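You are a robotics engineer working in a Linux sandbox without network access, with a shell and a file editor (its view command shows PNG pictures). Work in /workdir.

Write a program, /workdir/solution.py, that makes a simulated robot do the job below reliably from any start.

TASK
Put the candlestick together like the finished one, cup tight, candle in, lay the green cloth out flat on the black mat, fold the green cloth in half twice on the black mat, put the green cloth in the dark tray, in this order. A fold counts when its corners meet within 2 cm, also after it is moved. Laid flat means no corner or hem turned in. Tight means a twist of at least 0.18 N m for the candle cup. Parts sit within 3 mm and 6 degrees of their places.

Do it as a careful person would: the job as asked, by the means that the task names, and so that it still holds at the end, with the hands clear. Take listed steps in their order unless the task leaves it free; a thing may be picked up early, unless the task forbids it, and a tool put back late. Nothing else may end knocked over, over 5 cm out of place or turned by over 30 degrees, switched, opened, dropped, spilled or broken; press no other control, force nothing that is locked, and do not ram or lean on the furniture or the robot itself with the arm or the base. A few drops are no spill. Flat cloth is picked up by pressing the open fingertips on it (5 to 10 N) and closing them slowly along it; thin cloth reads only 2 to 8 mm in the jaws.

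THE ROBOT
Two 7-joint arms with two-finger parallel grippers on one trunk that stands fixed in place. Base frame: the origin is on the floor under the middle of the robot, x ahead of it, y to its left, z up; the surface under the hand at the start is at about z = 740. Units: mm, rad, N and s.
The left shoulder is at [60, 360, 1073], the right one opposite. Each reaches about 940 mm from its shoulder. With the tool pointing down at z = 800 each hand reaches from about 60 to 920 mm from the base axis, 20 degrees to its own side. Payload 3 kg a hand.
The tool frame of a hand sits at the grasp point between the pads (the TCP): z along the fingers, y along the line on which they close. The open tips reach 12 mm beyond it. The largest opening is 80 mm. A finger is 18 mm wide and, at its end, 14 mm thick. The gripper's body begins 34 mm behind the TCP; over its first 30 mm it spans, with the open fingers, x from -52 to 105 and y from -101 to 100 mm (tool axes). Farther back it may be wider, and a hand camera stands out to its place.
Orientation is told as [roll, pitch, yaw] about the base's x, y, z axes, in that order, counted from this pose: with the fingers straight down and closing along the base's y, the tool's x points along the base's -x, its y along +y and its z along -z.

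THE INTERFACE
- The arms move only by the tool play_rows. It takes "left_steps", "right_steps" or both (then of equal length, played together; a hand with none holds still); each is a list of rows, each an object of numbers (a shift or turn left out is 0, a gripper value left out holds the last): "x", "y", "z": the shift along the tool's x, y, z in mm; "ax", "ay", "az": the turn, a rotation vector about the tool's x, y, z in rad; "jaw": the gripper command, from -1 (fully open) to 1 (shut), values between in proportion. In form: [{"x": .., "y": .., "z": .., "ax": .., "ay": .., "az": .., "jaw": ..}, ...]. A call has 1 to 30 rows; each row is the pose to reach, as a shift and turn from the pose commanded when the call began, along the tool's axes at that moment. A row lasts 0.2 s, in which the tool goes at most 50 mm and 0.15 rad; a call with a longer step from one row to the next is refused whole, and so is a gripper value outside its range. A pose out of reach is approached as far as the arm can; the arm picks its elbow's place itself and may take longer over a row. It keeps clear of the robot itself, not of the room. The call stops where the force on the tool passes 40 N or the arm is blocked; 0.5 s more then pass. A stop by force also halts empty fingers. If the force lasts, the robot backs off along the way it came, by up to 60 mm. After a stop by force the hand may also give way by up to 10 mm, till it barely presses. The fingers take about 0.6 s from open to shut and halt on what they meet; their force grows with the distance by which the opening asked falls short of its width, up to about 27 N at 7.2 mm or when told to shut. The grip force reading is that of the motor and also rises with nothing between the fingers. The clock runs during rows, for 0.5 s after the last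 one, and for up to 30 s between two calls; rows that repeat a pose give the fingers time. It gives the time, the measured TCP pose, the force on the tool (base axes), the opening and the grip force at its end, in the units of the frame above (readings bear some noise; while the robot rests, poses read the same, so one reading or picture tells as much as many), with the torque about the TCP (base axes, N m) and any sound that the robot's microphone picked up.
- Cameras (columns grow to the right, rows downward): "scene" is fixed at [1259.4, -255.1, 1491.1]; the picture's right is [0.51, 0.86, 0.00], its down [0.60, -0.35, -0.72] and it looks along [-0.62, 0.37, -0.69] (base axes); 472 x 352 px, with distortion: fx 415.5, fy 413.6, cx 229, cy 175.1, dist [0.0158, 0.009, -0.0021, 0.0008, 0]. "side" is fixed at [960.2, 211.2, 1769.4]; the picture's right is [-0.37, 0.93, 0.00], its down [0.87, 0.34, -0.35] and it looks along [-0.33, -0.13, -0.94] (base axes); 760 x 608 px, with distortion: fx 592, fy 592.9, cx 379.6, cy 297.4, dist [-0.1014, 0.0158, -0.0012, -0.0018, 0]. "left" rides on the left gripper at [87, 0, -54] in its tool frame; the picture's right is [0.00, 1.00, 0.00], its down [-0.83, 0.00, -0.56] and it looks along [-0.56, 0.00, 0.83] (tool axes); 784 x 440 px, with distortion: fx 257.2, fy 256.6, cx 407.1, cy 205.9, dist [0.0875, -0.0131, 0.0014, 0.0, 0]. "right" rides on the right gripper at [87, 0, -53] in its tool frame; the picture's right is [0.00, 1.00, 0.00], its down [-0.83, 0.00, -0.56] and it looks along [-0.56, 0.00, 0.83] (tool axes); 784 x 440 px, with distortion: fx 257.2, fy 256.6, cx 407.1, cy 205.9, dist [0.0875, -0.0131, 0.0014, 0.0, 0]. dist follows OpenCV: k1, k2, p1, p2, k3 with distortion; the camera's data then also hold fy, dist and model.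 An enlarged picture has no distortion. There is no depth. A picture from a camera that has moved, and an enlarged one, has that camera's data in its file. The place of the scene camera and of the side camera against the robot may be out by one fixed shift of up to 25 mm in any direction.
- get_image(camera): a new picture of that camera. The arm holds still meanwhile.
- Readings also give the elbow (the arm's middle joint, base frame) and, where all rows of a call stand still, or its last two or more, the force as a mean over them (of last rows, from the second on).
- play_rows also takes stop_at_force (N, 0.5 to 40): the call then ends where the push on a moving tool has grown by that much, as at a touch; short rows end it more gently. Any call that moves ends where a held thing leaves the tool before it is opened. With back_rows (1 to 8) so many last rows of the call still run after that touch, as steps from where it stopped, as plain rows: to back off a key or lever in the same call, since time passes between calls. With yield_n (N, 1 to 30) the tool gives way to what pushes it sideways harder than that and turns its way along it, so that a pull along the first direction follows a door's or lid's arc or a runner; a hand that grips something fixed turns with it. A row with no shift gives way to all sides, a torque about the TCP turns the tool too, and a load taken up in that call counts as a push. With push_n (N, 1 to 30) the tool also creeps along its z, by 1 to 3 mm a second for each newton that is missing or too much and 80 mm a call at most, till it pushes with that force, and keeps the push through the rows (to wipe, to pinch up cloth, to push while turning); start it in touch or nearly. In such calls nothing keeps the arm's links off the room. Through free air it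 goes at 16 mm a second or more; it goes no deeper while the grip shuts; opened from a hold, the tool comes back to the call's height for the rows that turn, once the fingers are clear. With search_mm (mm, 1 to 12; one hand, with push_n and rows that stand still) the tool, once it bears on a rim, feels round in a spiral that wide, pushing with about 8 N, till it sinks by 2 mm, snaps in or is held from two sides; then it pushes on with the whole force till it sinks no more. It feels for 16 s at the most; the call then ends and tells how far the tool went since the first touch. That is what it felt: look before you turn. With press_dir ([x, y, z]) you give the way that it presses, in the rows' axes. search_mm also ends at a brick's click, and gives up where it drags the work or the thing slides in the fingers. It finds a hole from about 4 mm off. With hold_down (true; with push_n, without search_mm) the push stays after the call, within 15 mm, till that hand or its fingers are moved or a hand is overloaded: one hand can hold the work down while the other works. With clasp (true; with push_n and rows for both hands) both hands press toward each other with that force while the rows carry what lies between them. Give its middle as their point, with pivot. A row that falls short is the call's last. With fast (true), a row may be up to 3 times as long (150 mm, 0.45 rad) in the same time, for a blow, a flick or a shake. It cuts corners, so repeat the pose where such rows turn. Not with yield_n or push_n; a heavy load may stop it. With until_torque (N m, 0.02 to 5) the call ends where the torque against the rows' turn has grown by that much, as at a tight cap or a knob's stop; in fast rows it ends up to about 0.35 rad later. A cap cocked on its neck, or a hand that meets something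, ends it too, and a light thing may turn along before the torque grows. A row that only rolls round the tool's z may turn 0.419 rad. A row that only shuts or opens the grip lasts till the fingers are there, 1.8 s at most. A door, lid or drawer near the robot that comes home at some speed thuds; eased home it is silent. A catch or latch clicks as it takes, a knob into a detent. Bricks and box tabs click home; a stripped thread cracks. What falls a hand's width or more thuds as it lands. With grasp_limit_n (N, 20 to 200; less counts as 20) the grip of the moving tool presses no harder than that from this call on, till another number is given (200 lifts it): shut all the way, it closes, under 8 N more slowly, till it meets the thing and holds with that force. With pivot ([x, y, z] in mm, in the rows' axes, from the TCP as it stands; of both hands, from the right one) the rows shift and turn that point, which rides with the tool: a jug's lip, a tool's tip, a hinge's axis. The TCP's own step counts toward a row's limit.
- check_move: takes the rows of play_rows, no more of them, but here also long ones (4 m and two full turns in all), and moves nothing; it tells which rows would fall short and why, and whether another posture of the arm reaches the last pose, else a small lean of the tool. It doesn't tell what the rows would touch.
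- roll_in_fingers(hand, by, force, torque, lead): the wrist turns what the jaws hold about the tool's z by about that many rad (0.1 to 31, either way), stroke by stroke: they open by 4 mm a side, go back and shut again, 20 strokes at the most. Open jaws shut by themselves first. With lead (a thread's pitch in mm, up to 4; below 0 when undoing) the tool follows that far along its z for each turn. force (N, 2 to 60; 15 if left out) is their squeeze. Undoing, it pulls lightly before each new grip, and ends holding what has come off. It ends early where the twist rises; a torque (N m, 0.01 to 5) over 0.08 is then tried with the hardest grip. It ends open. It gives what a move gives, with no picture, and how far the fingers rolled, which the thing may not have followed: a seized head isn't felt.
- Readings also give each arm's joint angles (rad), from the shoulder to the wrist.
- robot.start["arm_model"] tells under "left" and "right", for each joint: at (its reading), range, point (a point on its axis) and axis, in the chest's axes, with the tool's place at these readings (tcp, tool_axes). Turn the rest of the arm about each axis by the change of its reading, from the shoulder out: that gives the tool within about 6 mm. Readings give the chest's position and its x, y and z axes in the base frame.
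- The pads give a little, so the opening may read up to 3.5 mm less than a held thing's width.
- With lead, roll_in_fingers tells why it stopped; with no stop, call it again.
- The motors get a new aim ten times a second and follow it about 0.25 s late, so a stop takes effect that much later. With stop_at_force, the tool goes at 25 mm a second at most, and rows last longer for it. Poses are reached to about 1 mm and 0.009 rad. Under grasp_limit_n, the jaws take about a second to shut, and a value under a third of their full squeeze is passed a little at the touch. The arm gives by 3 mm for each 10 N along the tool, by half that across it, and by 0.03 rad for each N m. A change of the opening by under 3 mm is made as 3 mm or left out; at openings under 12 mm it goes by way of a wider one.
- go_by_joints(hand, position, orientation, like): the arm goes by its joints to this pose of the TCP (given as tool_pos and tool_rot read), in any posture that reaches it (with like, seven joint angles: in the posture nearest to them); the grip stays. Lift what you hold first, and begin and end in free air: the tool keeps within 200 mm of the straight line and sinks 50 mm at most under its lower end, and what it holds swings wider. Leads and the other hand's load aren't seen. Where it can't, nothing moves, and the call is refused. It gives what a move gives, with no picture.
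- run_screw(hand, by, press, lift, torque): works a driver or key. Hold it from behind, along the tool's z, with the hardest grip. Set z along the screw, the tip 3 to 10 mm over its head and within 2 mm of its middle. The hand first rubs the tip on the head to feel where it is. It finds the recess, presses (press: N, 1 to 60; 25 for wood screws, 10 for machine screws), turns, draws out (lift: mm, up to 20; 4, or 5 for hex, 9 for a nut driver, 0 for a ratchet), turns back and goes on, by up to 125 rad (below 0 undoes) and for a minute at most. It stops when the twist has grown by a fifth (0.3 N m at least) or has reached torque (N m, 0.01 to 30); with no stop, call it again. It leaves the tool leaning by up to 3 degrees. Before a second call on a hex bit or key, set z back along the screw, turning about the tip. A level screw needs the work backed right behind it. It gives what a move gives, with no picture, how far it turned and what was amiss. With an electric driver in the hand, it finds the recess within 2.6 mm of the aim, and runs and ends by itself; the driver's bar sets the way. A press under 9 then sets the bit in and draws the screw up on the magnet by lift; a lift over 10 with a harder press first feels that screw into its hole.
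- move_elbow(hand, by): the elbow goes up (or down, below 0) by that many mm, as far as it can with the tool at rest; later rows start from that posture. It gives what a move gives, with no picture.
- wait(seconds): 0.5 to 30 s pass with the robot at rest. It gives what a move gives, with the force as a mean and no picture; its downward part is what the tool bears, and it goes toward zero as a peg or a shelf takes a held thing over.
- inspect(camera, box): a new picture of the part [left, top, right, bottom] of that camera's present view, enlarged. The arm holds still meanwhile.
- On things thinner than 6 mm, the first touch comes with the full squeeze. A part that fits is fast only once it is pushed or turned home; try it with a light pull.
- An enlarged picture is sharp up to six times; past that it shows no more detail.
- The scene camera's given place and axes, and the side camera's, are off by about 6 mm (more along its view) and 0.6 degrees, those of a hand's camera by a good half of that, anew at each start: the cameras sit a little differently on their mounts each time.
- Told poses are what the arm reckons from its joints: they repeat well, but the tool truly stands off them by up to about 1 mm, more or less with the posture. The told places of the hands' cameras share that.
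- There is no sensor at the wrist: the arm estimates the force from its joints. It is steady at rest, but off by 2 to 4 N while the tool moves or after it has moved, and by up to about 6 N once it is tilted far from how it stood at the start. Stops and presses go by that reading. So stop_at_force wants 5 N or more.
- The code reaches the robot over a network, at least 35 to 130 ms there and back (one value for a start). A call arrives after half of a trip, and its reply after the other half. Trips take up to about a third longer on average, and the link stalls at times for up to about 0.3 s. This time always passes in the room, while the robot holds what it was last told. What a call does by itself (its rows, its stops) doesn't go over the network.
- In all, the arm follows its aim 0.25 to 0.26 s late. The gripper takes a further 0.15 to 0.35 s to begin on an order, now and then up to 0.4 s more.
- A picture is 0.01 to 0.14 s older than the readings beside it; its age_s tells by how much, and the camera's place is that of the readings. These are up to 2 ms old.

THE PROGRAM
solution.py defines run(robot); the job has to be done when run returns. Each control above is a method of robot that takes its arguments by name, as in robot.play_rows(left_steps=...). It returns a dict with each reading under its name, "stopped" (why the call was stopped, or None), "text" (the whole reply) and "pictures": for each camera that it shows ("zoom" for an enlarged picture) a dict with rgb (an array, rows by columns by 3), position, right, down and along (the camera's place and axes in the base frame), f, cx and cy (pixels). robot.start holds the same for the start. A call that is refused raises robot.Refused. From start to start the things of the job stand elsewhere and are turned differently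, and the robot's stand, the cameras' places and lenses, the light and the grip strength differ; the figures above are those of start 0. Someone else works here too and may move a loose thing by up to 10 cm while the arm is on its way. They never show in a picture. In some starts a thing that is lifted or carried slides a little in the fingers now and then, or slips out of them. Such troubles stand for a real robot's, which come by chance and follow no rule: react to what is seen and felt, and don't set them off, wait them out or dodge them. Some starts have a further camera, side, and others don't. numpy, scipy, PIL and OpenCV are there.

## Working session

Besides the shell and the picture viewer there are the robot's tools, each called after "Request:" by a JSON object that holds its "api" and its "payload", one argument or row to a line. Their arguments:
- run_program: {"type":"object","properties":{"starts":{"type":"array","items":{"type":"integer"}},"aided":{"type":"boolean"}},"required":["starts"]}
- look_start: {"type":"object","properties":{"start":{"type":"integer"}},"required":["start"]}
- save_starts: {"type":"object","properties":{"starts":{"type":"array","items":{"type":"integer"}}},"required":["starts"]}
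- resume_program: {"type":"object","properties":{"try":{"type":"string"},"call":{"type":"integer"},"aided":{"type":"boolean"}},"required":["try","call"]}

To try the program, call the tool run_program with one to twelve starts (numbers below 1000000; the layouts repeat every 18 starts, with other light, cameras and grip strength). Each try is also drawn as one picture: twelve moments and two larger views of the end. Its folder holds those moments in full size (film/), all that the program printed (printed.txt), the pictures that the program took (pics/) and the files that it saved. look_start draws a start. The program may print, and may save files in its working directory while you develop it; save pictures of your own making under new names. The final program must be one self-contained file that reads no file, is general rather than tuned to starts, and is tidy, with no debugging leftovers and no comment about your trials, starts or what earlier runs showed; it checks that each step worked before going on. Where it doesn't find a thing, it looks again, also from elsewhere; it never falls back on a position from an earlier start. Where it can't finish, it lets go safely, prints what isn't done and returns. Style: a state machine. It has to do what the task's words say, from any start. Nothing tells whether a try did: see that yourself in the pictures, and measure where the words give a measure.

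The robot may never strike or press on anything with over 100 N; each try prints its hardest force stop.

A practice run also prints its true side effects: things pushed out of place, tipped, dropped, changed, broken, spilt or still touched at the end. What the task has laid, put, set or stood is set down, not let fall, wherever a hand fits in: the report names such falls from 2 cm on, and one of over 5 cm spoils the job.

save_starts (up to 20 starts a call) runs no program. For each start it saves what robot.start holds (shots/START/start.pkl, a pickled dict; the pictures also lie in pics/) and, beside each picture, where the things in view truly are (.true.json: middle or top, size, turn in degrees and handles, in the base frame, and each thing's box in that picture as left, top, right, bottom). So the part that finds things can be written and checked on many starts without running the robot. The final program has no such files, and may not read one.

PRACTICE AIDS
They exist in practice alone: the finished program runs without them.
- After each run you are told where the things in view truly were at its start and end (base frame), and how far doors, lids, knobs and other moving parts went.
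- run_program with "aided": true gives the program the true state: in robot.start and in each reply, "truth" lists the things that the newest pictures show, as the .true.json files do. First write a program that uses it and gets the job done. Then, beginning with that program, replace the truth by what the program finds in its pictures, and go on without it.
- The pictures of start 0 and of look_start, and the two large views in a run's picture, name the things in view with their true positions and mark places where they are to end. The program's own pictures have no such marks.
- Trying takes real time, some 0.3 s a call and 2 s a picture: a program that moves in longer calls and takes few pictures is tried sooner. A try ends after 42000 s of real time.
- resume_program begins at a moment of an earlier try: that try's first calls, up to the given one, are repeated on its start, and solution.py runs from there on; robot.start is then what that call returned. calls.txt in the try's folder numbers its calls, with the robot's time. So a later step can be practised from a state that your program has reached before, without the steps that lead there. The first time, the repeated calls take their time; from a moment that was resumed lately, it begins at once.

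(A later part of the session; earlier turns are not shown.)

```bash
cd /workdir; ls; wc -l src/* dev/* tools/*; cat src/00_head.py src/10_geometry.py src/20_arms.py
```

```text
dev
pics
runs
shots
solution.py
src
start0
tools
view
   35 src/00_head.py
  270 src/10_geometry.py
  176 src/20_arms.py
  223 src/30_table.py
  129 src/50_bench.py
  410 src/70_cloth.py
  105 dev/bench1.py
  138 dev/cloth1.py
   44 dev/cloth2.py
   28 dev/dbg.py
   30 dev/lib.py
   35 dev/pinch1.py
    5 tools/build.py
   25 tools/cam.py
   27 tools/fake.py
   36 tools/head0.py
   76 tools/head1.py
   10 tools/lg.py
   17 tools/mont.py
   31 tools/off.py
   20 tools/reach.py
    8 tools/tops.py
   15 tools/truth.py
 1893 total
"""Put a candlestick together, then spread, fold and put away a cloth.

Lengths are in mm, angles in rad, all in the robot's base frame.  The file holds, in this order: poses and
cameras, the arms, seeing the table, keeping clear of things, the candlestick, the cloth, and the state machine.
"""
import functools
import itertools
import math
from dataclasses import dataclass, field

import cv2
import numpy as np
from scipy import ndimage
from scipy.optimize import least_squares, minimize
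from scipy.spatial import ConvexHull, KDTree
from scipy.spatial.transform import Rotation

HANDS = ("left", "right")
SHOULDER = {"left": np.array([60.0, 360.0, 1073.0]), "right": np.array([60.0, -360.0, 1073.0])}
YAW_RANGE = {"left": (-3.35, 1.80), "right": (-1.80, 3.35)}  # about the way from the shoulder to the hand
ARM_SPAN = 719.0  # shoulder to wrist, stretched out
UPPER_ARM, FOREARM = 327.0, 393.0
WRIST_BACK, WRIST_ASIDE = 207.0, 88.0  # the wrist joint, from the TCP
TIP = 12.0  # the fingertips reach this far beyond the TCP
TABLE_GUESS = 740.0
MAT_THICKNESS = 2.0
CLOTH_SIDE, STRIPE_PITCH, STRIPE_WIDTH = 292.0, 48.7, 9.5
UP = np.array([0.0, 0.0, 1.0])
FINGERS_DOWN = np.diag([-1.0, 1.0, -1.0])


class Setback(Exception):
    """A step did not work; the state machine looks again and tries anew."""


# ---------------------------------------------------------------------------------------------------------------
# Poses and cameras
# ---------------------------------------------------------------------------------------------------------------

def norm(v):
    return float(np.linalg.norm(v))


def unit(v):
    return np.asarray(v, float) / max(norm(v), 1e-9)


def way(angle):
    return np.array([math.cos(angle), math.sin(angle)])


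def angle_of(v):
    return math.atan2(v[1], v[0])


def wrap(angle, period=2 * math.pi):
    return (angle + period / 2) % period - period / 2


def left_of(v):
    return np.array([-v[1], v[0]])


def at(xy, z):
    """Points of the plane, put at a height."""
    xy = np.asarray(xy, float)[..., :2]
    return np.concatenate([xy, np.broadcast_to(np.asarray(z, float)[..., None], xy.shape[:-1] + (1,))], -1)


def lean_turn(lean):
    return Rotation.from_rotvec([lean[1], -lean[0], 0.0]).as_matrix()


class Pose:
    """A tool pose: the TCP, the yaw (not wrapped) and the lean, a level vector toward which the fingers point."""

    def __init__(self, point, yaw=0.0, lean=(0.0, 0.0)):
        self.point = np.array(point, float)
        self.yaw = float(yaw)
        self.lean = np.array(lean, float)
        self.axes = lean_turn(self.lean) @ Rotation.from_euler("z", self.yaw).as_matrix() @ FINGERS_DOWN

    @classmethod
    def from_axes(cls, point, axes, yaw_near):
        lean = unit(axes[:2, 2]) * math.atan2(norm(axes[:2, 2]), -axes[2, 2])
        upright = lean_turn(lean).T @ axes @ FINGERS_DOWN
        return cls(point, yaw_near + wrap(angle_of(upright[:2, 0]) - yaw_near), lean)

    def to(self, point):
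        return Pose(point, self.yaw, self.lean)

    def moved(self, shift):
        return self.to(self.point + shift)

    def at_height(self, z):
        return self.to(at(self.point, z))

    def turned(self, angle):
        return Pose(self.point, self.yaw + angle, self.lean)

    def blend(self, other, share):
        pairs = ((self.point, other.point), (self.yaw, other.yaw), (self.lean, other.lean))
        return Pose(*(a + share * (b - a) for a, b in pairs))

    def angle_to(self, other):
        return abs(other.yaw - self.yaw) + norm(other.lean - self.lean)

    def place(self, points):
        """Tool coordinates to base coordinates."""
        return self.point + np.asarray(points) @ self.axes.T


def heading(hand, point):
    return angle_of(np.asarray(point)[:2] - SHOULDER[hand][:2])


def wrist_of(hand, pose):
    along = pose.axes[:, 2]
    back = pose.point - WRIST_BACK * along
    home = SHOULDER[hand] - back
    return back + WRIST_ASIDE * unit(home - (home @ along) * along)


def reach_left(hand, pose):
    """How much farther the arm could stretch in this pose."""
    return ARM_SPAN - norm(wrist_of(hand, pose) - SHOULDER[hand])


def yaw_allowed(hand, pose):
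    low, high = YAW_RANGE[hand]
    return low <= pose.yaw - heading(hand, pose.point) <= high


def within_reach(hand, point, yaw, spare=8.0, most=0.7):
    """The pose at this point that leans outward no more than the reach demands, or None."""
    for tilt in np.arange(0.0, most + 1e-6, 0.025):
        pose = Pose(point, yaw, tilt * way(heading(hand, point)))
        if reach_left(hand, pose) >= spare:
            return pose
    return None


class View:
    """A picture with the camera that took it."""

    def __init__(self, picture, camera):
        self.camera = camera
        self.rgb = np.ascontiguousarray(picture["rgb"], np.uint8)
        self.told_position = np.array(picture["position"], float)
        told = np.array([picture["right"], picture["down"], picture["along"]], float).T
        self.told_axes = Rotation.from_matrix(told).as_matrix()
        self.focal = np.array([picture["f"], picture.get("fy", picture["f"])], float)
        self.middle = np.array([picture["cx"], picture["cy"]], float)
        self.dist = np.array(picture.get("dist", np.zeros(5)), float)
        self.size = np.array(self.rgb.shape[1::-1])
        self.hidden = np.zeros(self.rgb.shape[:2], np.uint8)
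        self.correct(np.zeros(6))

    def hsv(self):
        """Hue (degrees, red in the middle of -60 to 300), saturation and value of each pixel."""
        smooth = cv2.GaussianBlur(self.rgb.astype(np.float32) / 255, (0, 0), 0.8)
        hue, saturation, value = cv2.split(cv2.cvtColor(smooth, cv2.COLOR_RGB2HSV))
        return (hue + 60) % 360 - 60, saturation, value

    def paint(self, mask, points, value=1):
        """Draw a convex solid into a mask of this picture."""
        pixels = self.project(points)
        pixels = pixels[pixels[:, 0] > -1e4]
        if len(pixels) > 2:
            cv2.fillConvexPoly(mask, cv2.convexHull(np.round(pixels * 16).astype(np.int32)), value, shift=4)
        return mask

    def correct(self, error):
        """Allow for the camera's seat on its mount: a shift and a turn, in the camera's axes."""
        self.position = self.told_position + self.told_axes @ error[:3]
        self.axes = self.told_axes @ Rotation.from_rotvec(error[3:]).as_matrix()
        return self

    def project(self, points):
        """Pixels of points; those behind or far beside the camera land outside the picture."""
        local = (np.asarray(points, float) - self.position) @ self.axes
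        depth = np.maximum(local[..., 2], 1e-3)
        x, y = local[..., 0] / depth, local[..., 1] / depth
        r2 = x * x + y * y
        k1, k2, p1, p2, k3 = self.dist
        gain = 1 + r2 * (k1 + r2 * (k2 + r2 * k3))
        bent = np.stack([x * gain + 2 * p1 * x * y + p2 * (r2 + 2 * x * x),
                         y * gain + p1 * (r2 + 2 * y * y) + 2 * p2 * x * y], -1)
        return np.where((r2 < 4.0)[..., None], bent * self.focal + self.middle, -1e4)

    def sees(self, points, border=2.0):
        """Which points lie in the picture and not behind a hand."""
        pixels = self.project(points)
        inside = np.all((pixels >= border) & (pixels <= self.size - 1 - border), -1)
        index = np.clip(pixels, 0, self.size - 1).astype(int)
        return inside & (self.hidden[index[..., 1], index[..., 0]] == 0)

    def on_plane(self, pixels, z):
        """Where the rays through these pixels meet the level plane at z."""
        flat = (np.asarray(pixels, float).reshape(-1, 1, 2) - self.middle) / self.focal
        flat = cv2.undistortPoints(flat, np.eye(3), self.dist).reshape(-1, 2)
        rays = at(flat, 1.0) @ self.axes.T
        return self.position + rays * ((z - self.position[2]) / np.minimum(rays[:, 2], -1e-3))[:, None]

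    def sample(self, points, image=None):
        """The picture's values (or those of a map made from it) at a 2-D array of points."""
        pixels = self.project(points).astype(np.float32)
        image = self.rgb if image is None else np.asarray(image, np.float32)
        return cv2.remap(image, pixels[..., 0], pixels[..., 1], cv2.INTER_LINEAR)


class Grid:
    """A patch of the table as an array: rows along x, columns along y."""

    def __init__(self, low, high, cell):
        self.low, self.cell = np.array(low, float), cell
        steps = [np.arange(a, b, cell) for a, b in zip(low, high)]
        self.xy = np.stack(np.meshgrid(*steps, indexing="ij"), -1)
        self.shape = self.xy.shape[:2]

    def lookup(self, array, points, outside=0):
        index = np.round((np.asarray(points)[..., :2] - self.low) / self.cell).astype(int)
        inside = np.all((index >= 0) & (index < self.shape), -1)
        index = np.clip(index, 0, np.array(self.shape) - 1)
        return np.where(inside, array[index[..., 0], index[..., 1]], outside)

    def outline(self, mask):
        """The points round the largest patch of a mask, anticlockwise from above."""
        contours, _ = cv2.findContours(mask.astype(np.uint8), cv2.RETR_EXTERNAL, cv2.CHAIN_APPROX_NONE)
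        contour = max(contours, key=cv2.contourArea)[:, 0, ::-1].astype(np.float32)
        turning = 1 if cv2.contourArea(contour, oriented=True) > 0 else -1
        return self.low + contour[::turning].astype(float) * self.cell


@dataclass
class Rectangle:
    """A level rectangle whose first axis is the one nearest to the base's x."""
    centre: np.ndarray
    size: np.ndarray
    yaw: float

    @classmethod
    def around(cls, points):
        centre, size, degrees = cv2.minAreaRect(np.asarray(points, np.float32))
        yaw = wrap(math.radians(degrees), math.pi / 2)
        swapped = abs(wrap(math.radians(degrees) - yaw, math.pi)) > 1.0
        return cls(np.array(centre), np.array(size[::-1] if swapped else size), yaw)

    @property
    def axes(self):
        return np.array([way(self.yaw), left_of(way(self.yaw))])

    def place(self, local):
        return self.centre + np.asarray(local, float) @ self.axes

    def local(self, points):
        return (np.asarray(points, float)[..., :2] - self.centre) @ self.axes.T

    def corners(self):
        """Near right, far right, far left, near left."""
        return self.place(np.array([[-1, -1], [1, -1], [1, 1], [-1, 1]]) * self.size / 2)

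    def outside(self, points):
        """How far points lie outside (below 0: inside)."""
        return np.max(np.abs(self.local(points)) - self.size / 2, -1)


def box_corners(x, y, z):
    return np.array(list(itertools.product(x, y, z)), float)


def hand_solids(opening):
    """A hand as convex solids, each given by its corners in the tool frame; the fingers come first."""
    half = opening / 2
    finger = np.r_[box_corners((-10, 10), (half, half + 14), (-8, TIP)),
                   box_corners((-11, 11), (half + 4, half + 29), (-34, -24))]
    ring = np.array([way(angle) for angle in np.linspace(0, 2 * math.pi, 10, endpoint=False)])
    return [finger, finger * [1, -1, 1],
            box_corners((-22, 22), (-101, 101), (-100, -34)),
            box_corners((-52, -22), (-16, 16), (-78, -43)),
            box_corners((72, 105), (-15, 15), (-78, -44)),
            box_corners((22, 80), (-8, 8), (-100, -72)),
            box_corners((-25, 25), (0, 92), (-145, -110)),
            np.r_[at(46 * ring, -100), at(55 * ring, -210)]]


@functools.cache
def hand_skin(opening):
    """Points all over each solid of a hand."""
    return [filled(corners, 9.0) for corners in hand_solids(opening)]


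def filled(corners, spacing):
    """Points all over a convex solid."""
    hull = ConvexHull(corners)
    points = [corners]
    for a, b, c in corners[hull.simplices]:
        count = math.ceil(max(norm(b - a), norm(c - a), norm(c - b)) / spacing)
        shares = np.array([(i, j) for i in range(count + 1) for j in range(count + 1 - i)]) / count
        points.append(a + shares @ np.array([b - a, c - a]))
    points = np.concatenate(points)
    return points[np.unique(np.round(points / (0.7 * spacing)), axis=0, return_index=True)[1]]


# ---------------------------------------------------------------------------------------------------------------
# The arms
# ---------------------------------------------------------------------------------------------------------------

class Arms:
    """Moves the hands through poses given in the base frame, and takes pictures."""

    ROWS_PER_CALL = 30
    TURN_PER_ROW = 0.135
    ROLL_PER_ROW = 0.38

    def __init__(self, robot):
        self.robot = robot
        self.reading = robot.start
        self.fell_short = False
        self.camera_error = {hand: np.zeros(6) for hand in HANDS}
        self.aim = {hand: self.pose(hand) for hand in HANDS}

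    def pose(self, hand):
        """The measured pose; the last joint tells how far the wrist is wound up."""
        point = self.reading[hand + "_tool_pos"]
        axes = Rotation.from_euler("xyz", self.reading[hand + "_tool_rot"]).as_matrix() @ FINGERS_DOWN
        wound = self.reading[hand + "_joint angles"][6]
        return Pose.from_axes(point, axes, heading(hand, point) + (wound if hand == "left" else -wound))

    def width(self, hand):
        return self.reading[hand + "_width"]

    def force(self, hand):
        return np.array(self.reading[hand + "_ft_force"], float)

    def squeeze(self, hand):
        return self.reading[hand + "_gripper_force"]

    def row(self, hand, pose, width):
        start = self.aim[hand]
        shift = start.axes.T @ (pose.point - start.point)
        turn = Rotation.from_matrix(start.axes.T @ pose.axes).as_rotvec()
        if norm(pose.lean - start.lean) < 1e-9:
            turn = np.array([0.0, 0.0, start.yaw - pose.yaw])
        row = dict(zip(("x", "y", "z", "ax", "ay", "az"), map(float, np.r_[shift, turn])))
        if width is not None:
            row["jaw"] = float(np.clip(1 - width / 40, -1, 1))
        return row

    def play(self, poses, widths=None, **options):
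        """One call: for each hand a list of poses, one to a row, and maybe one of openings.  Tells why it stopped."""
        steps = {hand + "_steps": [self.row(hand, pose, widths[hand][i] if widths else None)
                                   for i, pose in enumerate(rows)] for hand, rows in poses.items()}
        before = dict(self.aim)
        self.reading = self.robot.play_rows(**steps, **options)
        stopped = self.reading["stopped"]
        self.fell_short = "out of reach" in self.reading["text"]
        for hand, rows in poses.items():
            self.track_aim(hand, [before[hand]] + rows, stopped, "push_n" in options)
        return stopped

    def track_aim(self, hand, rows, stopped, pushed):
        """Rows count from the commanded pose, which is not told: follow it from the rows and the readings."""
        if stopped:
            self.aim[hand] = self.pose(hand)
            return
        self.aim[hand] = rows[-1]
        measured = self.pose(hand)
        astray = norm(measured.point - rows[-1].point) > 4.0 or rows[-1].angle_to(measured) > 0.05
        if pushed or self.fell_short:
            self.aim[hand] = measured
        elif norm(self.force(hand)) < 7.0:
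            self.aim[hand] = rows[-1].blend(measured, 0.6 if astray else 0.25)

    def follow(self, paths, step=40.0, width=None, rest=0, **options):
        """Go through waypoints, both hands in step.  Tells why it stopped, or None."""
        rows = {hand: [] for hand in paths}
        here = {hand: self.aim[hand] for hand in paths}
        for leg in zip(*paths.values()):
            goals = dict(zip(paths, leg))
            count = max(self.rows_needed(here[hand], goals[hand], step) for hand in paths)
            for hand in paths:
                rows[hand] += [here[hand].blend(goals[hand], (i + 1) / count) for i in range(count)]
            here = goals
        rows = {hand: poses + poses[-1:] * rest for hand, poses in rows.items()}
        total = len(next(iter(rows.values())))
        first = 0
        while first < total:
            last = self.end_of_call(rows, first, total)
            part = {hand: poses[first:last] for hand, poses in rows.items()}
            widths = None if width is None else {hand: [width] * (last - first) for hand in paths}
            if any(self.rows_needed(self.aim[hand], part[hand][0], 46.0, 0.148) > 1 for hand in paths):
                stopped = self.follow({hand: part[hand][:1] for hand in paths}, min(step, 30.0), width, **options)
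                last = first + 1
            else:
                stopped = self.play(part, widths, **options)
            if stopped:
                return stopped
            first = last
        return None

    def rows_needed(self, start, goal, step, turn=TURN_PER_ROW):
        only_rolls = norm(goal.point - start.point) < 1e-6 and norm(goal.lean - start.lean) < 1e-9
        turns = start.angle_to(goal) / (self.ROLL_PER_ROW + 1e-6 if only_rolls else turn)
        return max(1, math.ceil(max(norm(goal.point - start.point) / step, turns) - 1e-6))

    def end_of_call(self, rows, first, total):
        """A call takes 30 rows and well under half a turn."""
        last = first + 1
        while last < min(total, first + self.ROWS_PER_CALL) and all(
                self.aim[hand].angle_to(poses[last]) < 2.9 for hand, poses in rows.items()):
            last += 1
        return last

    def can_follow(self, paths):
        """Whether the robot reckons that it can go through these waypoints."""
        rows = {hand: [] for hand in paths}
        here = {hand: self.aim[hand] for hand in paths}
        for leg in zip(*paths.values()):
            goals = dict(zip(paths, leg))
            count = max(self.rows_needed(here[hand], goals[hand], 600.0, 1.2) for hand in paths)
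            for hand in paths:
                rows[hand] += [self.row(hand, here[hand].blend(goals[hand], (i + 1) / count), None)
                               for i in range(count)]
            here = goals
        try:
            reply = self.robot.check_move(**{hand + "_steps": steps for hand, steps in rows.items()})
        except self.robot.Refused:
            return False
        return "hand would fall short" not in reply["text"]

    def move(self, hand, *poses, **options):
        return self.follow({hand: poses}, **options)

    def roll(self, hand, angle):
        return self.move(hand, self.aim[hand].turned(angle))

    def jaws(self, width, *hands, **options):
        """Open or shut the jaws; a call that ends early, as when soft things give, is repeated."""
        for _ in range(4):
            if not self.play({hand: [self.aim[hand]] for hand in hands}, {hand: [width] for hand in hands}, **options):
                return

    def wait(self, seconds):
        self.reading = self.robot.wait(seconds=seconds)

    def view(self, picture, camera):
        view = View(picture, camera).correct(self.camera_error[camera])
        for hand in HANDS:
            solids = hand_skin(4 * round(self.width(hand) / 4))
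            for points in solids[:3] if hand == camera else solids:
                view.paint(view.hidden, self.pose(hand).place(points))
        margin = 2 * int(view.focal[0] / 60) + 1
        view.hidden = cv2.dilate(view.hidden, np.ones((margin, margin), np.uint8))
        return view

    def look(self, camera):
        return self.view(self.robot.get_image(camera=camera)["pictures"][camera], camera)

    def lens(self, hand):
        """The hand's camera as it stands now, without a new picture."""
        start = self.robot.start
        view = View(start["pictures"][hand], hand)
        axes = Rotation.from_euler("xyz", start[hand + "_tool_rot"]).as_matrix() @ FINGERS_DOWN
        pose = self.pose(hand)
        view.told_position = pose.place(axes.T @ (view.told_position - start[hand + "_tool_pos"]))
        view.told_axes = pose.axes @ axes.T @ view.told_axes
        return view.correct(self.camera_error[hand])

    def zoom(self, hand, points):
        """An enlarged picture from the hand's camera that takes in these points."""
        lens = self.lens(hand)
        pixels = np.clip(lens.project(points).reshape(-1, 2), 0, lens.size)
        low, high = pixels.min(0), pixels.max(0)
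        size = lens.size * np.clip(np.max((high - low) / lens.size), 1 / 6, 0.95)
        corner = np.clip((low + high - size) / 2, 0, lens.size - size)
        box = [int(v) for v in np.r_[corner, corner + size]]
        return self.view(self.robot.inspect(camera=hand, box=box)["pictures"]["zoom"], hand)
```

```bash
cd /workdir; cat src/30_table.py src/50_bench.py
```

```text
# ---------------------------------------------------------------------------------------------------------------
# Seeing the table: colours, the mat, the tray and the cloth
# ---------------------------------------------------------------------------------------------------------------

def green(view):
    hue, saturation, value = view.hsv
    return (hue > 100) & (hue < 178) & (saturation > 0.2) & (saturation * value > 0.03)


def black(view):
    _, saturation, value = view.hsv
    return (saturation * value < 0.06) & (value < 0.36)


def brown(view):
    hue, saturation, value = view.hsv
    return (hue > -25) & (hue < 25) & (saturation > 0.1) & (saturation * value > 0.035)


def disc(radius):
    size = 2 * int(round(radius)) + 1
    return cv2.getStructuringElement(cv2.MORPH_ELLIPSE, (size, size))


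def opened(mask, radius):
    return cv2.morphologyEx(mask.astype(np.uint8), cv2.MORPH_OPEN, disc(radius)) > 0


def closed(mask, radius):
    return cv2.morphologyEx(mask.astype(np.uint8), cv2.MORPH_CLOSE, disc(radius)) > 0


def grown(mask, radius):
    return cv2.dilate(mask.astype(np.uint8), disc(radius)) > 0


def patches(mask):
    """The connected patches of a mask, largest first."""
    count, labels, stats, _ = cv2.connectedComponentsWithStats(mask.astype(np.uint8))
    return [labels == k for k in sorted(range(1, count), key=lambda k: -stats[k, cv2.CC_STAT_AREA])[:40]]


def seen_as(colour, views, grid, z):
    """The cells of a level plane that have this colour in most of the views that show them."""
    points = at(grid.xy, z)
    shown = np.array([view.sees(points) for view in views])
    votes = np.array([view.sample(points, colour(view)) for view in views])
    return (votes * shown).sum(0) > 0.5 * shown.sum(0)


def cloth_pixels(view):
    """Green, with the white stripes that lie between or beside it."""
    hue, saturation, value = view.hsv
    body = opened(green(view), 1)
    reach = view.focal[0] * 16.0 / (view.position[2] - TABLE_GUESS)
    gap = cv2.distanceTransform((~body).astype(np.uint8), cv2.DIST_L2, 3)
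    mat_level = value[black(view) & (gap > reach) & (gap < 3 * reach)]
    bright = value > 1.6 * (np.median(mat_level) if len(mat_level) > 50 else 0.2)
    stripes = bright & ((saturation < 0.17) | ((hue > 55) & (hue < 190))) & (gap < reach)
    return closed(body | stripes, max(1, reach / 8)) & (view.hidden == 0)


def find_mat(views, table_z):
    """The large black square, roughly; None if no view shows it."""
    grid = Grid((350, -700), (1250, 700), 3.0)
    dark = seen_as(lambda view: black(view) | cloth_pixels(view), views, grid, table_z + MAT_THICKNESS)
    for patch in patches(opened(ndimage.binary_fill_holes(dark), 8)):
        mat = Rectangle.around(grid.xy[patch])
        if 250 < mat.size.min() and mat.size.max() < 520 and patch.sum() * grid.cell ** 2 > 0.8 * mat.size.prod():
            return mat
    return None


def mat_edge_pixels(view, mat, table_z, reach):
    """Pixels on the mat's edges, each with the number of its edge and the height of the rim that shows."""
    found = []
    offsets = np.linspace(-reach - 3, reach + 3, 61)
    corners = mat.corners()
    for edge in range(4):
        start, end = corners[edge], corners[(edge + 1) % 4]
        outward = -left_of(unit(end - start))
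        z = table_z + (0.0 if (view.position[:2] - start) @ outward > 0 else MAT_THICKNESS)
        feet = start + np.linspace(0.04, 0.96, 24)[:, None] * (end - start)
        points = at(feet[:, None] + offsets[:, None] * outward, z)
        levels = ndimage.uniform_filter1d(view.sample(points, view.rgb[..., 0]), 3, axis=1)
        for line, level, shown in zip(points, levels, view.sees(points, 6).all(1)):
            inside, outside = level[:6].mean(), level[-6:].mean()
            bright = level > (inside + outside) / 2
            steps = np.flatnonzero(np.diff(bright))
            if shown and inside < 85 and outside > 1.7 * inside and len(steps) == 1:
                k = steps[0]
                share = ((inside + outside) / 2 - level[k]) / (level[k + 1] - level[k])
                found.append((*view.project(line[k] + share * (line[k + 1] - line[k])), edge, z))
    return np.array(found).reshape(-1, 4)


def fit_mat_and_cameras(views, mat, table_z):
    """The mat's edges must coincide in all views: that tells how each hand's camera sits on its mount."""
    spread = np.array([3.0, 3.0, 3.0, 0.006, 0.006, 0.006])

    def unpack(x):
        return Rectangle(x[:2], x[2:4], x[4] / 200), {hand: x[5 + 6 * k:11 + 6 * k] * spread
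                                                      for k, hand in enumerate(HANDS)}

    def misses(x, marks):
        rectangle, errors = unpack(x)
        parts = [0.3 * x[5:]]
        for view, mark in zip(views, marks):
            if len(mark):
                local = rectangle.local(view.correct(errors[view.camera]).on_plane(mark[:, :2], mark[:, 3]))
                edge = mark[:, 2].astype(int)
                axis, sign = (edge + 1) % 2, np.array([-1, 1, 1, -1])[edge]
                parts.append(sign * local[np.arange(len(edge)), axis] - rectangle.size[axis] / 2)
        return np.concatenate(parts)

    x = np.r_[mat.centre, mat.size, mat.yaw * 200, np.zeros(12)]
    for reach in (16.0, 6.0, 3.0):
        marks = [mat_edge_pixels(view, unpack(x)[0], table_z, reach) for view in views]
        x = least_squares(misses, x, args=(marks,), loss="soft_l1", f_scale=0.4).x
        rest = misses(x, marks)[12:]
    mat, errors = unpack(x)
    for view in views:
        view.correct(errors[view.camera])
    if len(rest) < 100 or np.median(np.abs(rest)) > 1.0:
        raise Setback("the mat's edges do not agree between the pictures")
    return mat, errors


def find_tray(views, table_z):
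    """The rim of the dark tray, or None."""
    grid = Grid((450, -700), (1150, 800), 2.5)
    points = at(grid.xy, table_z + 25.0)
    shown = np.array([view.sees(points) for view in views])
    votes = np.array([view.sample(points, closed(brown(view) | (view.hsv[2] < 0.16), 2)) > 0.5 for view in views])
    dark = (votes | ~shown).all(0) & shown.any(0)
    for patch in patches(opened(ndimage.binary_fill_holes(dark), 10)):
        tray = Rectangle.around(grid.xy[patch])
        if 170 < tray.size.min() and tray.size.max() < 290 and patch.sum() * grid.cell ** 2 > 0.85 * tray.size.prod():
            return tray
    return None


@dataclass
class Tip:
    """A point where the cloth's outline juts out."""
    point: np.ndarray
    sides: np.ndarray  # the ways in which the outline leaves it, anticlockwise first
    likeness: float  # how well it looks like one of the cloth's own corners, up to 1

    @property
    def inward(self):
        return unit(self.sides.sum(0))

    @property
    def angle(self):
        return math.acos(np.clip(self.sides[0] @ self.sides[1], -1, 1))


class Shape:
    """The cloth from above."""

    def __init__(self, view, z, around):
        self.grid = Grid(np.asarray(around) - 330, np.asarray(around) + 330, 1.0)
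        points = at(self.grid.xy, z)
        found = patches(opened(closed(view.sample(points, cloth_pixels(view)) > 0.5, 2), 1.5))
        if not found or found[0].sum() < 3000:
            raise Setback("the cloth is not in view")
        self.mask = ndimage.binary_fill_holes(found[0])
        self.shown = view.sees(points)
        self.outline = self.grid.outline(self.mask)
        self.area = float(self.mask.sum())
        self.centre = self.grid.xy[self.mask].mean(0)
        colour = view.sample(points).astype(float) + 1
        paleness = colour[..., 0] / colour[..., 1]
        self.stripes = self.mask & (paleness > (np.percentile(paleness[self.mask], 35) + 1) / 2)

    @property
    def whole(self):
        return bool(self.shown[grown(self.mask, 3)].all())

    def covers(self, points):
        return self.grid.lookup(self.mask, points, False)

    def tips(self, bluntest=2.45):
        ring = ndimage.gaussian_filter1d(self.outline, 1.5, axis=0, mode="wrap")
        back, ahead = np.roll(ring, 22, 0) - ring, np.roll(ring, -22, 0) - ring
        angles = np.arctan2(ahead[:, 0] * back[:, 1] - ahead[:, 1] * back[:, 0], (back * ahead).sum(1)) % (2 * math.pi)
        sharpest = ndimage.minimum_filter1d(angles, 25, mode="wrap")
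        tips = []
        for k in np.flatnonzero((angles == sharpest) & (angles < bluntest)):
            around = np.roll(self.outline, 50 - k, 0)[:101]
            if self.grid.lookup(self.shown, around[50] + 8 * box_corners((-1, 1), (-1, 1), (0,))[:, :2]).all():
                near = around[40:61]
                point = near[np.argmin(near @ (unit(back[k]) + unit(ahead[k])))]
                sides = np.array([unit(around[80:92].mean(0) - around[55:62].mean(0)),
                                  unit(around[9:21].mean(0) - around[39:46].mean(0))])
                tips.append(Tip(point, sides, self.corner_likeness(point, sides)))
        return tips

    def weave(self, point):
        """The direction of the threads near a point, up to a quarter turn."""
        slopes = np.gradient(ndimage.gaussian_filter(self.stripes.astype(float), 2.0))
        slope = slopes[0] + 1j * slopes[1]
        weight = np.exp(-((self.grid.xy - point) ** 2).sum(-1) / 35.0 ** 2) * ~grown(~self.mask, 4)
        return float(np.angle((weight * slope ** 4 / (np.abs(slope) ** 2 + 1e-9)).sum()) / 4)

    def corner_likeness(self, point, sides):
        """A true corner is square, and the stripes run along one of its hems at their proper distances."""
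        along, across = np.meshgrid(np.arange(4.0, 46.0, 2.0), np.arange(1.0, 66.0, 1.0))
        best = 0.0
        for first, second in (sides, sides[::-1]):
            for slant in np.linspace(-0.2, 0.2, 5):
                spots = point + along[..., None] * first + (across + slant * along)[..., None] * second
                inside = self.covers(spots)
                seen = self.grid.lookup(self.stripes, spots, False)
                for start, scale in itertools.product((0.0, STRIPE_WIDTH), (0.86, 0.93, 1.0, 1.06)):
                    due = (across / scale + start) % STRIPE_PITCH < STRIPE_WIDTH
                    due &= inside & (across > 1.5 * start)
                    overlap = 2 * (seen & due).sum() / (seen.sum() + due.sum() + 1)
                    best = max(best, overlap * min(1.0, inside.mean() + 0.1))
        return best * math.exp(-(sides[0] @ sides[1] / 0.55) ** 2)


# ---------------------------------------------------------------------------------------------------------------
# Keeping clear of things
# ---------------------------------------------------------------------------------------------------------------

def hand_points(pose, opening, solids=slice(None)):
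    return pose.place(np.concatenate(hand_skin(4 * math.ceil(opening / 4))[solids]))


def forearm_points(hand, pose):
    """The underside of the wrist and of the forearm, with the elbow up."""
    wrist = wrist_of(hand, pose)
    span = min(norm(wrist - SHOULDER[hand]), ARM_SPAN)
    line = unit(wrist - SHOULDER[hand])
    along = (UPPER_ARM ** 2 - FOREARM ** 2 + span ** 2) / (2 * span)
    elbow = SHOULDER[hand] + along * line + math.sqrt(max(UPPER_ARM ** 2 - along ** 2, 0)) * unit(UP - line[2] * line)
    spine = np.r_[np.linspace(pose.point - WRIST_BACK * pose.axes[:, 2], wrist, 5), np.linspace(wrist, elbow, 16)]
    aside = at(left_of(unit(line[:2])), 0.0)
    rib = np.array([math.cos(a) * aside - math.sin(a) * UP for a in np.linspace(0, math.pi, 9)])
    return (spine[:, None] + 62.0 * rib).reshape(-1, 3)


def gap_between_hands(poses, opening):
    left, right = (hand_points(poses[hand], opening)[::2] for hand in HANDS)
    return min(float(KDTree(left).query(right, distance_upper_bound=60.0)[0].min()), 60.0)


class Bench:
    """What is known of the table, and how the hands get about above it."""

    CRUISE = 320.0  # over the table: above all that stands within reach

    def __init__(self, robot):
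        self.arms = Arms(robot)
        self.table_z = TABLE_GUESS
        self.mat = self.tray = None
        self.grid = Grid((400, -750), (1150, 850), 5.0)
        self.heights = np.zeros(self.grid.shape)  # of the things that are not part of the job
        self.top = np.ones(self.grid.shape, bool)  # where the table is
        self.standing = {}  # the job's things, each as upright cylinders: (place, radius, height)

    @property
    def mat_z(self):
        return self.table_z + MAT_THICKNESS

    def room(self, points, ignore=()):
        """The least distance from these points to the things on the table, up to 30 mm."""
        height = points[:, 2] - self.table_z
        least = 30.0
        for margin, heights in self.padded:
            if np.any(height < self.grid.lookup(heights, points, -99.0)):
                least = margin - 5.0
                break
        for name, cylinders in self.standing.items():
            for place, radius, top in () if name in ignore else cylinders:
                aside, above = np.linalg.norm(points[:, :2] - place, axis=1) - radius, height - top
                distance = np.hypot(np.maximum(aside, 0), np.maximum(above, 0)) + np.minimum(np.maximum(aside, above), 0)
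                least = min(least, float(distance.min()))
        return least

    def note_heights(self, heights):
        self.heights = heights
        self.padded = [(margin, np.where(tall > 0, tall + margin, -99.0)) for margin in (0.0, 5.0, 10.0, 20.0, 30.0)
                       for tall in [cv2.dilate(heights, disc(margin / self.grid.cell))]]

    def room_for(self, hand, pose, opening, ignore=()):
        return self.room(np.r_[hand_points(pose, opening), forearm_points(hand, pose)], ignore)

    def resting(self, pose, opening, z, hover=0.0):
        """The pose raised or lowered till the fingertips hover over a plane, the rest of the hand clear of it."""
        tips = hand_points(pose, opening, slice(2))[:, 2].min() - z - hover
        body = hand_points(pose, opening, slice(2, None))[:, 2].min() - z - 10.0
        return pose.moved(-UP * min(tips, body))

    def aloft(self, hand, point, yaw):
        pose = within_reach(hand, at(point, self.table_z + self.CRUISE), yaw, most=1.0)
        if pose is None:
            raise Setback("a place is out of reach")
        return pose

    def rise(self, *hands):
        """Straight up to cruising height."""
        low = [hand for hand in hands if self.arms.aim[hand].point[2] < self.table_z + self.CRUISE - 15.0]
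        paths = {}
        for hand in low:
            here = self.arms.aim[hand]
            top = here.at_height(self.table_z + self.CRUISE)
            back = max(0.0, 10.0 - reach_left(hand, top)) * 1.3
            paths[hand] = [here.blend(top, 0.4).moved(at(-0.2 * back * way(heading(hand, top.point)), 0.0)),
                           top.moved(at(-back * way(heading(hand, top.point)), 0.0))]
        if paths:
            self.arms.follow(paths, step=44.0)

    def parking(self, hand, yaw=None):
        side = 310.0 if hand == "left" else -390.0
        middle = 90.0 if self.mat is None else self.mat.centre[1]
        return Pose((530.0, middle + side, self.table_z + self.CRUISE), self.arms.aim[hand].yaw if yaw is None else yaw)

    def park(self, *hands):
        self.rise(*hands)
        away = [hand for hand in hands if norm(self.arms.aim[hand].point - self.parking(hand).point) > 20.0]
        paths = {}
        for hand in away:
            spot = self.parking(hand)
            low, high = heading(hand, spot.point) + np.array(YAW_RANGE[hand])
            paths[hand] = [self.parking(hand, np.clip(spot.yaw, low, high))]
        if paths:
            self.arms.follow(paths, step=44.0)

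    def cruise(self, hand, pose, **options):
        """Up, and across to a pose at cruising height; wide turns are made on the spot, where they go faster."""
        self.rise(hand)
        here = self.arms.aim[hand]
        turn = pose.yaw - here.yaw
        on_the_way = max(norm(pose.point - here.point) / 44.0 * Arms.TURN_PER_ROW - norm(pose.lean - here.lean), 0.3)
        first = here.turned(turn - math.copysign(on_the_way, turn))
        path = [first, pose] if abs(turn) > on_the_way + 0.5 and yaw_allowed(hand, first) else [pose]
        if self.arms.move(hand, *path, step=44.0, **options):
            raise Setback("the " + hand + " hand was stopped on its way")

    def overhead(self, hand, point, height=400.0):
        """The pose from which the hand's camera looks straight down on a point."""
        for lean in np.arange(0.4, 0.75, 0.05):
            pose = Pose(np.zeros(3), math.pi if hand == "right" else -math.pi, (lean, 0.0))
            pose = pose.to(at(point, self.table_z + height) - pose.place([87.0, 0.0, -54.0]))
            if reach_left(hand, pose) > 8.0:
                return pose
        return self.overhead(hand, point - 20.0 * way(heading(hand, point)), height)
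```

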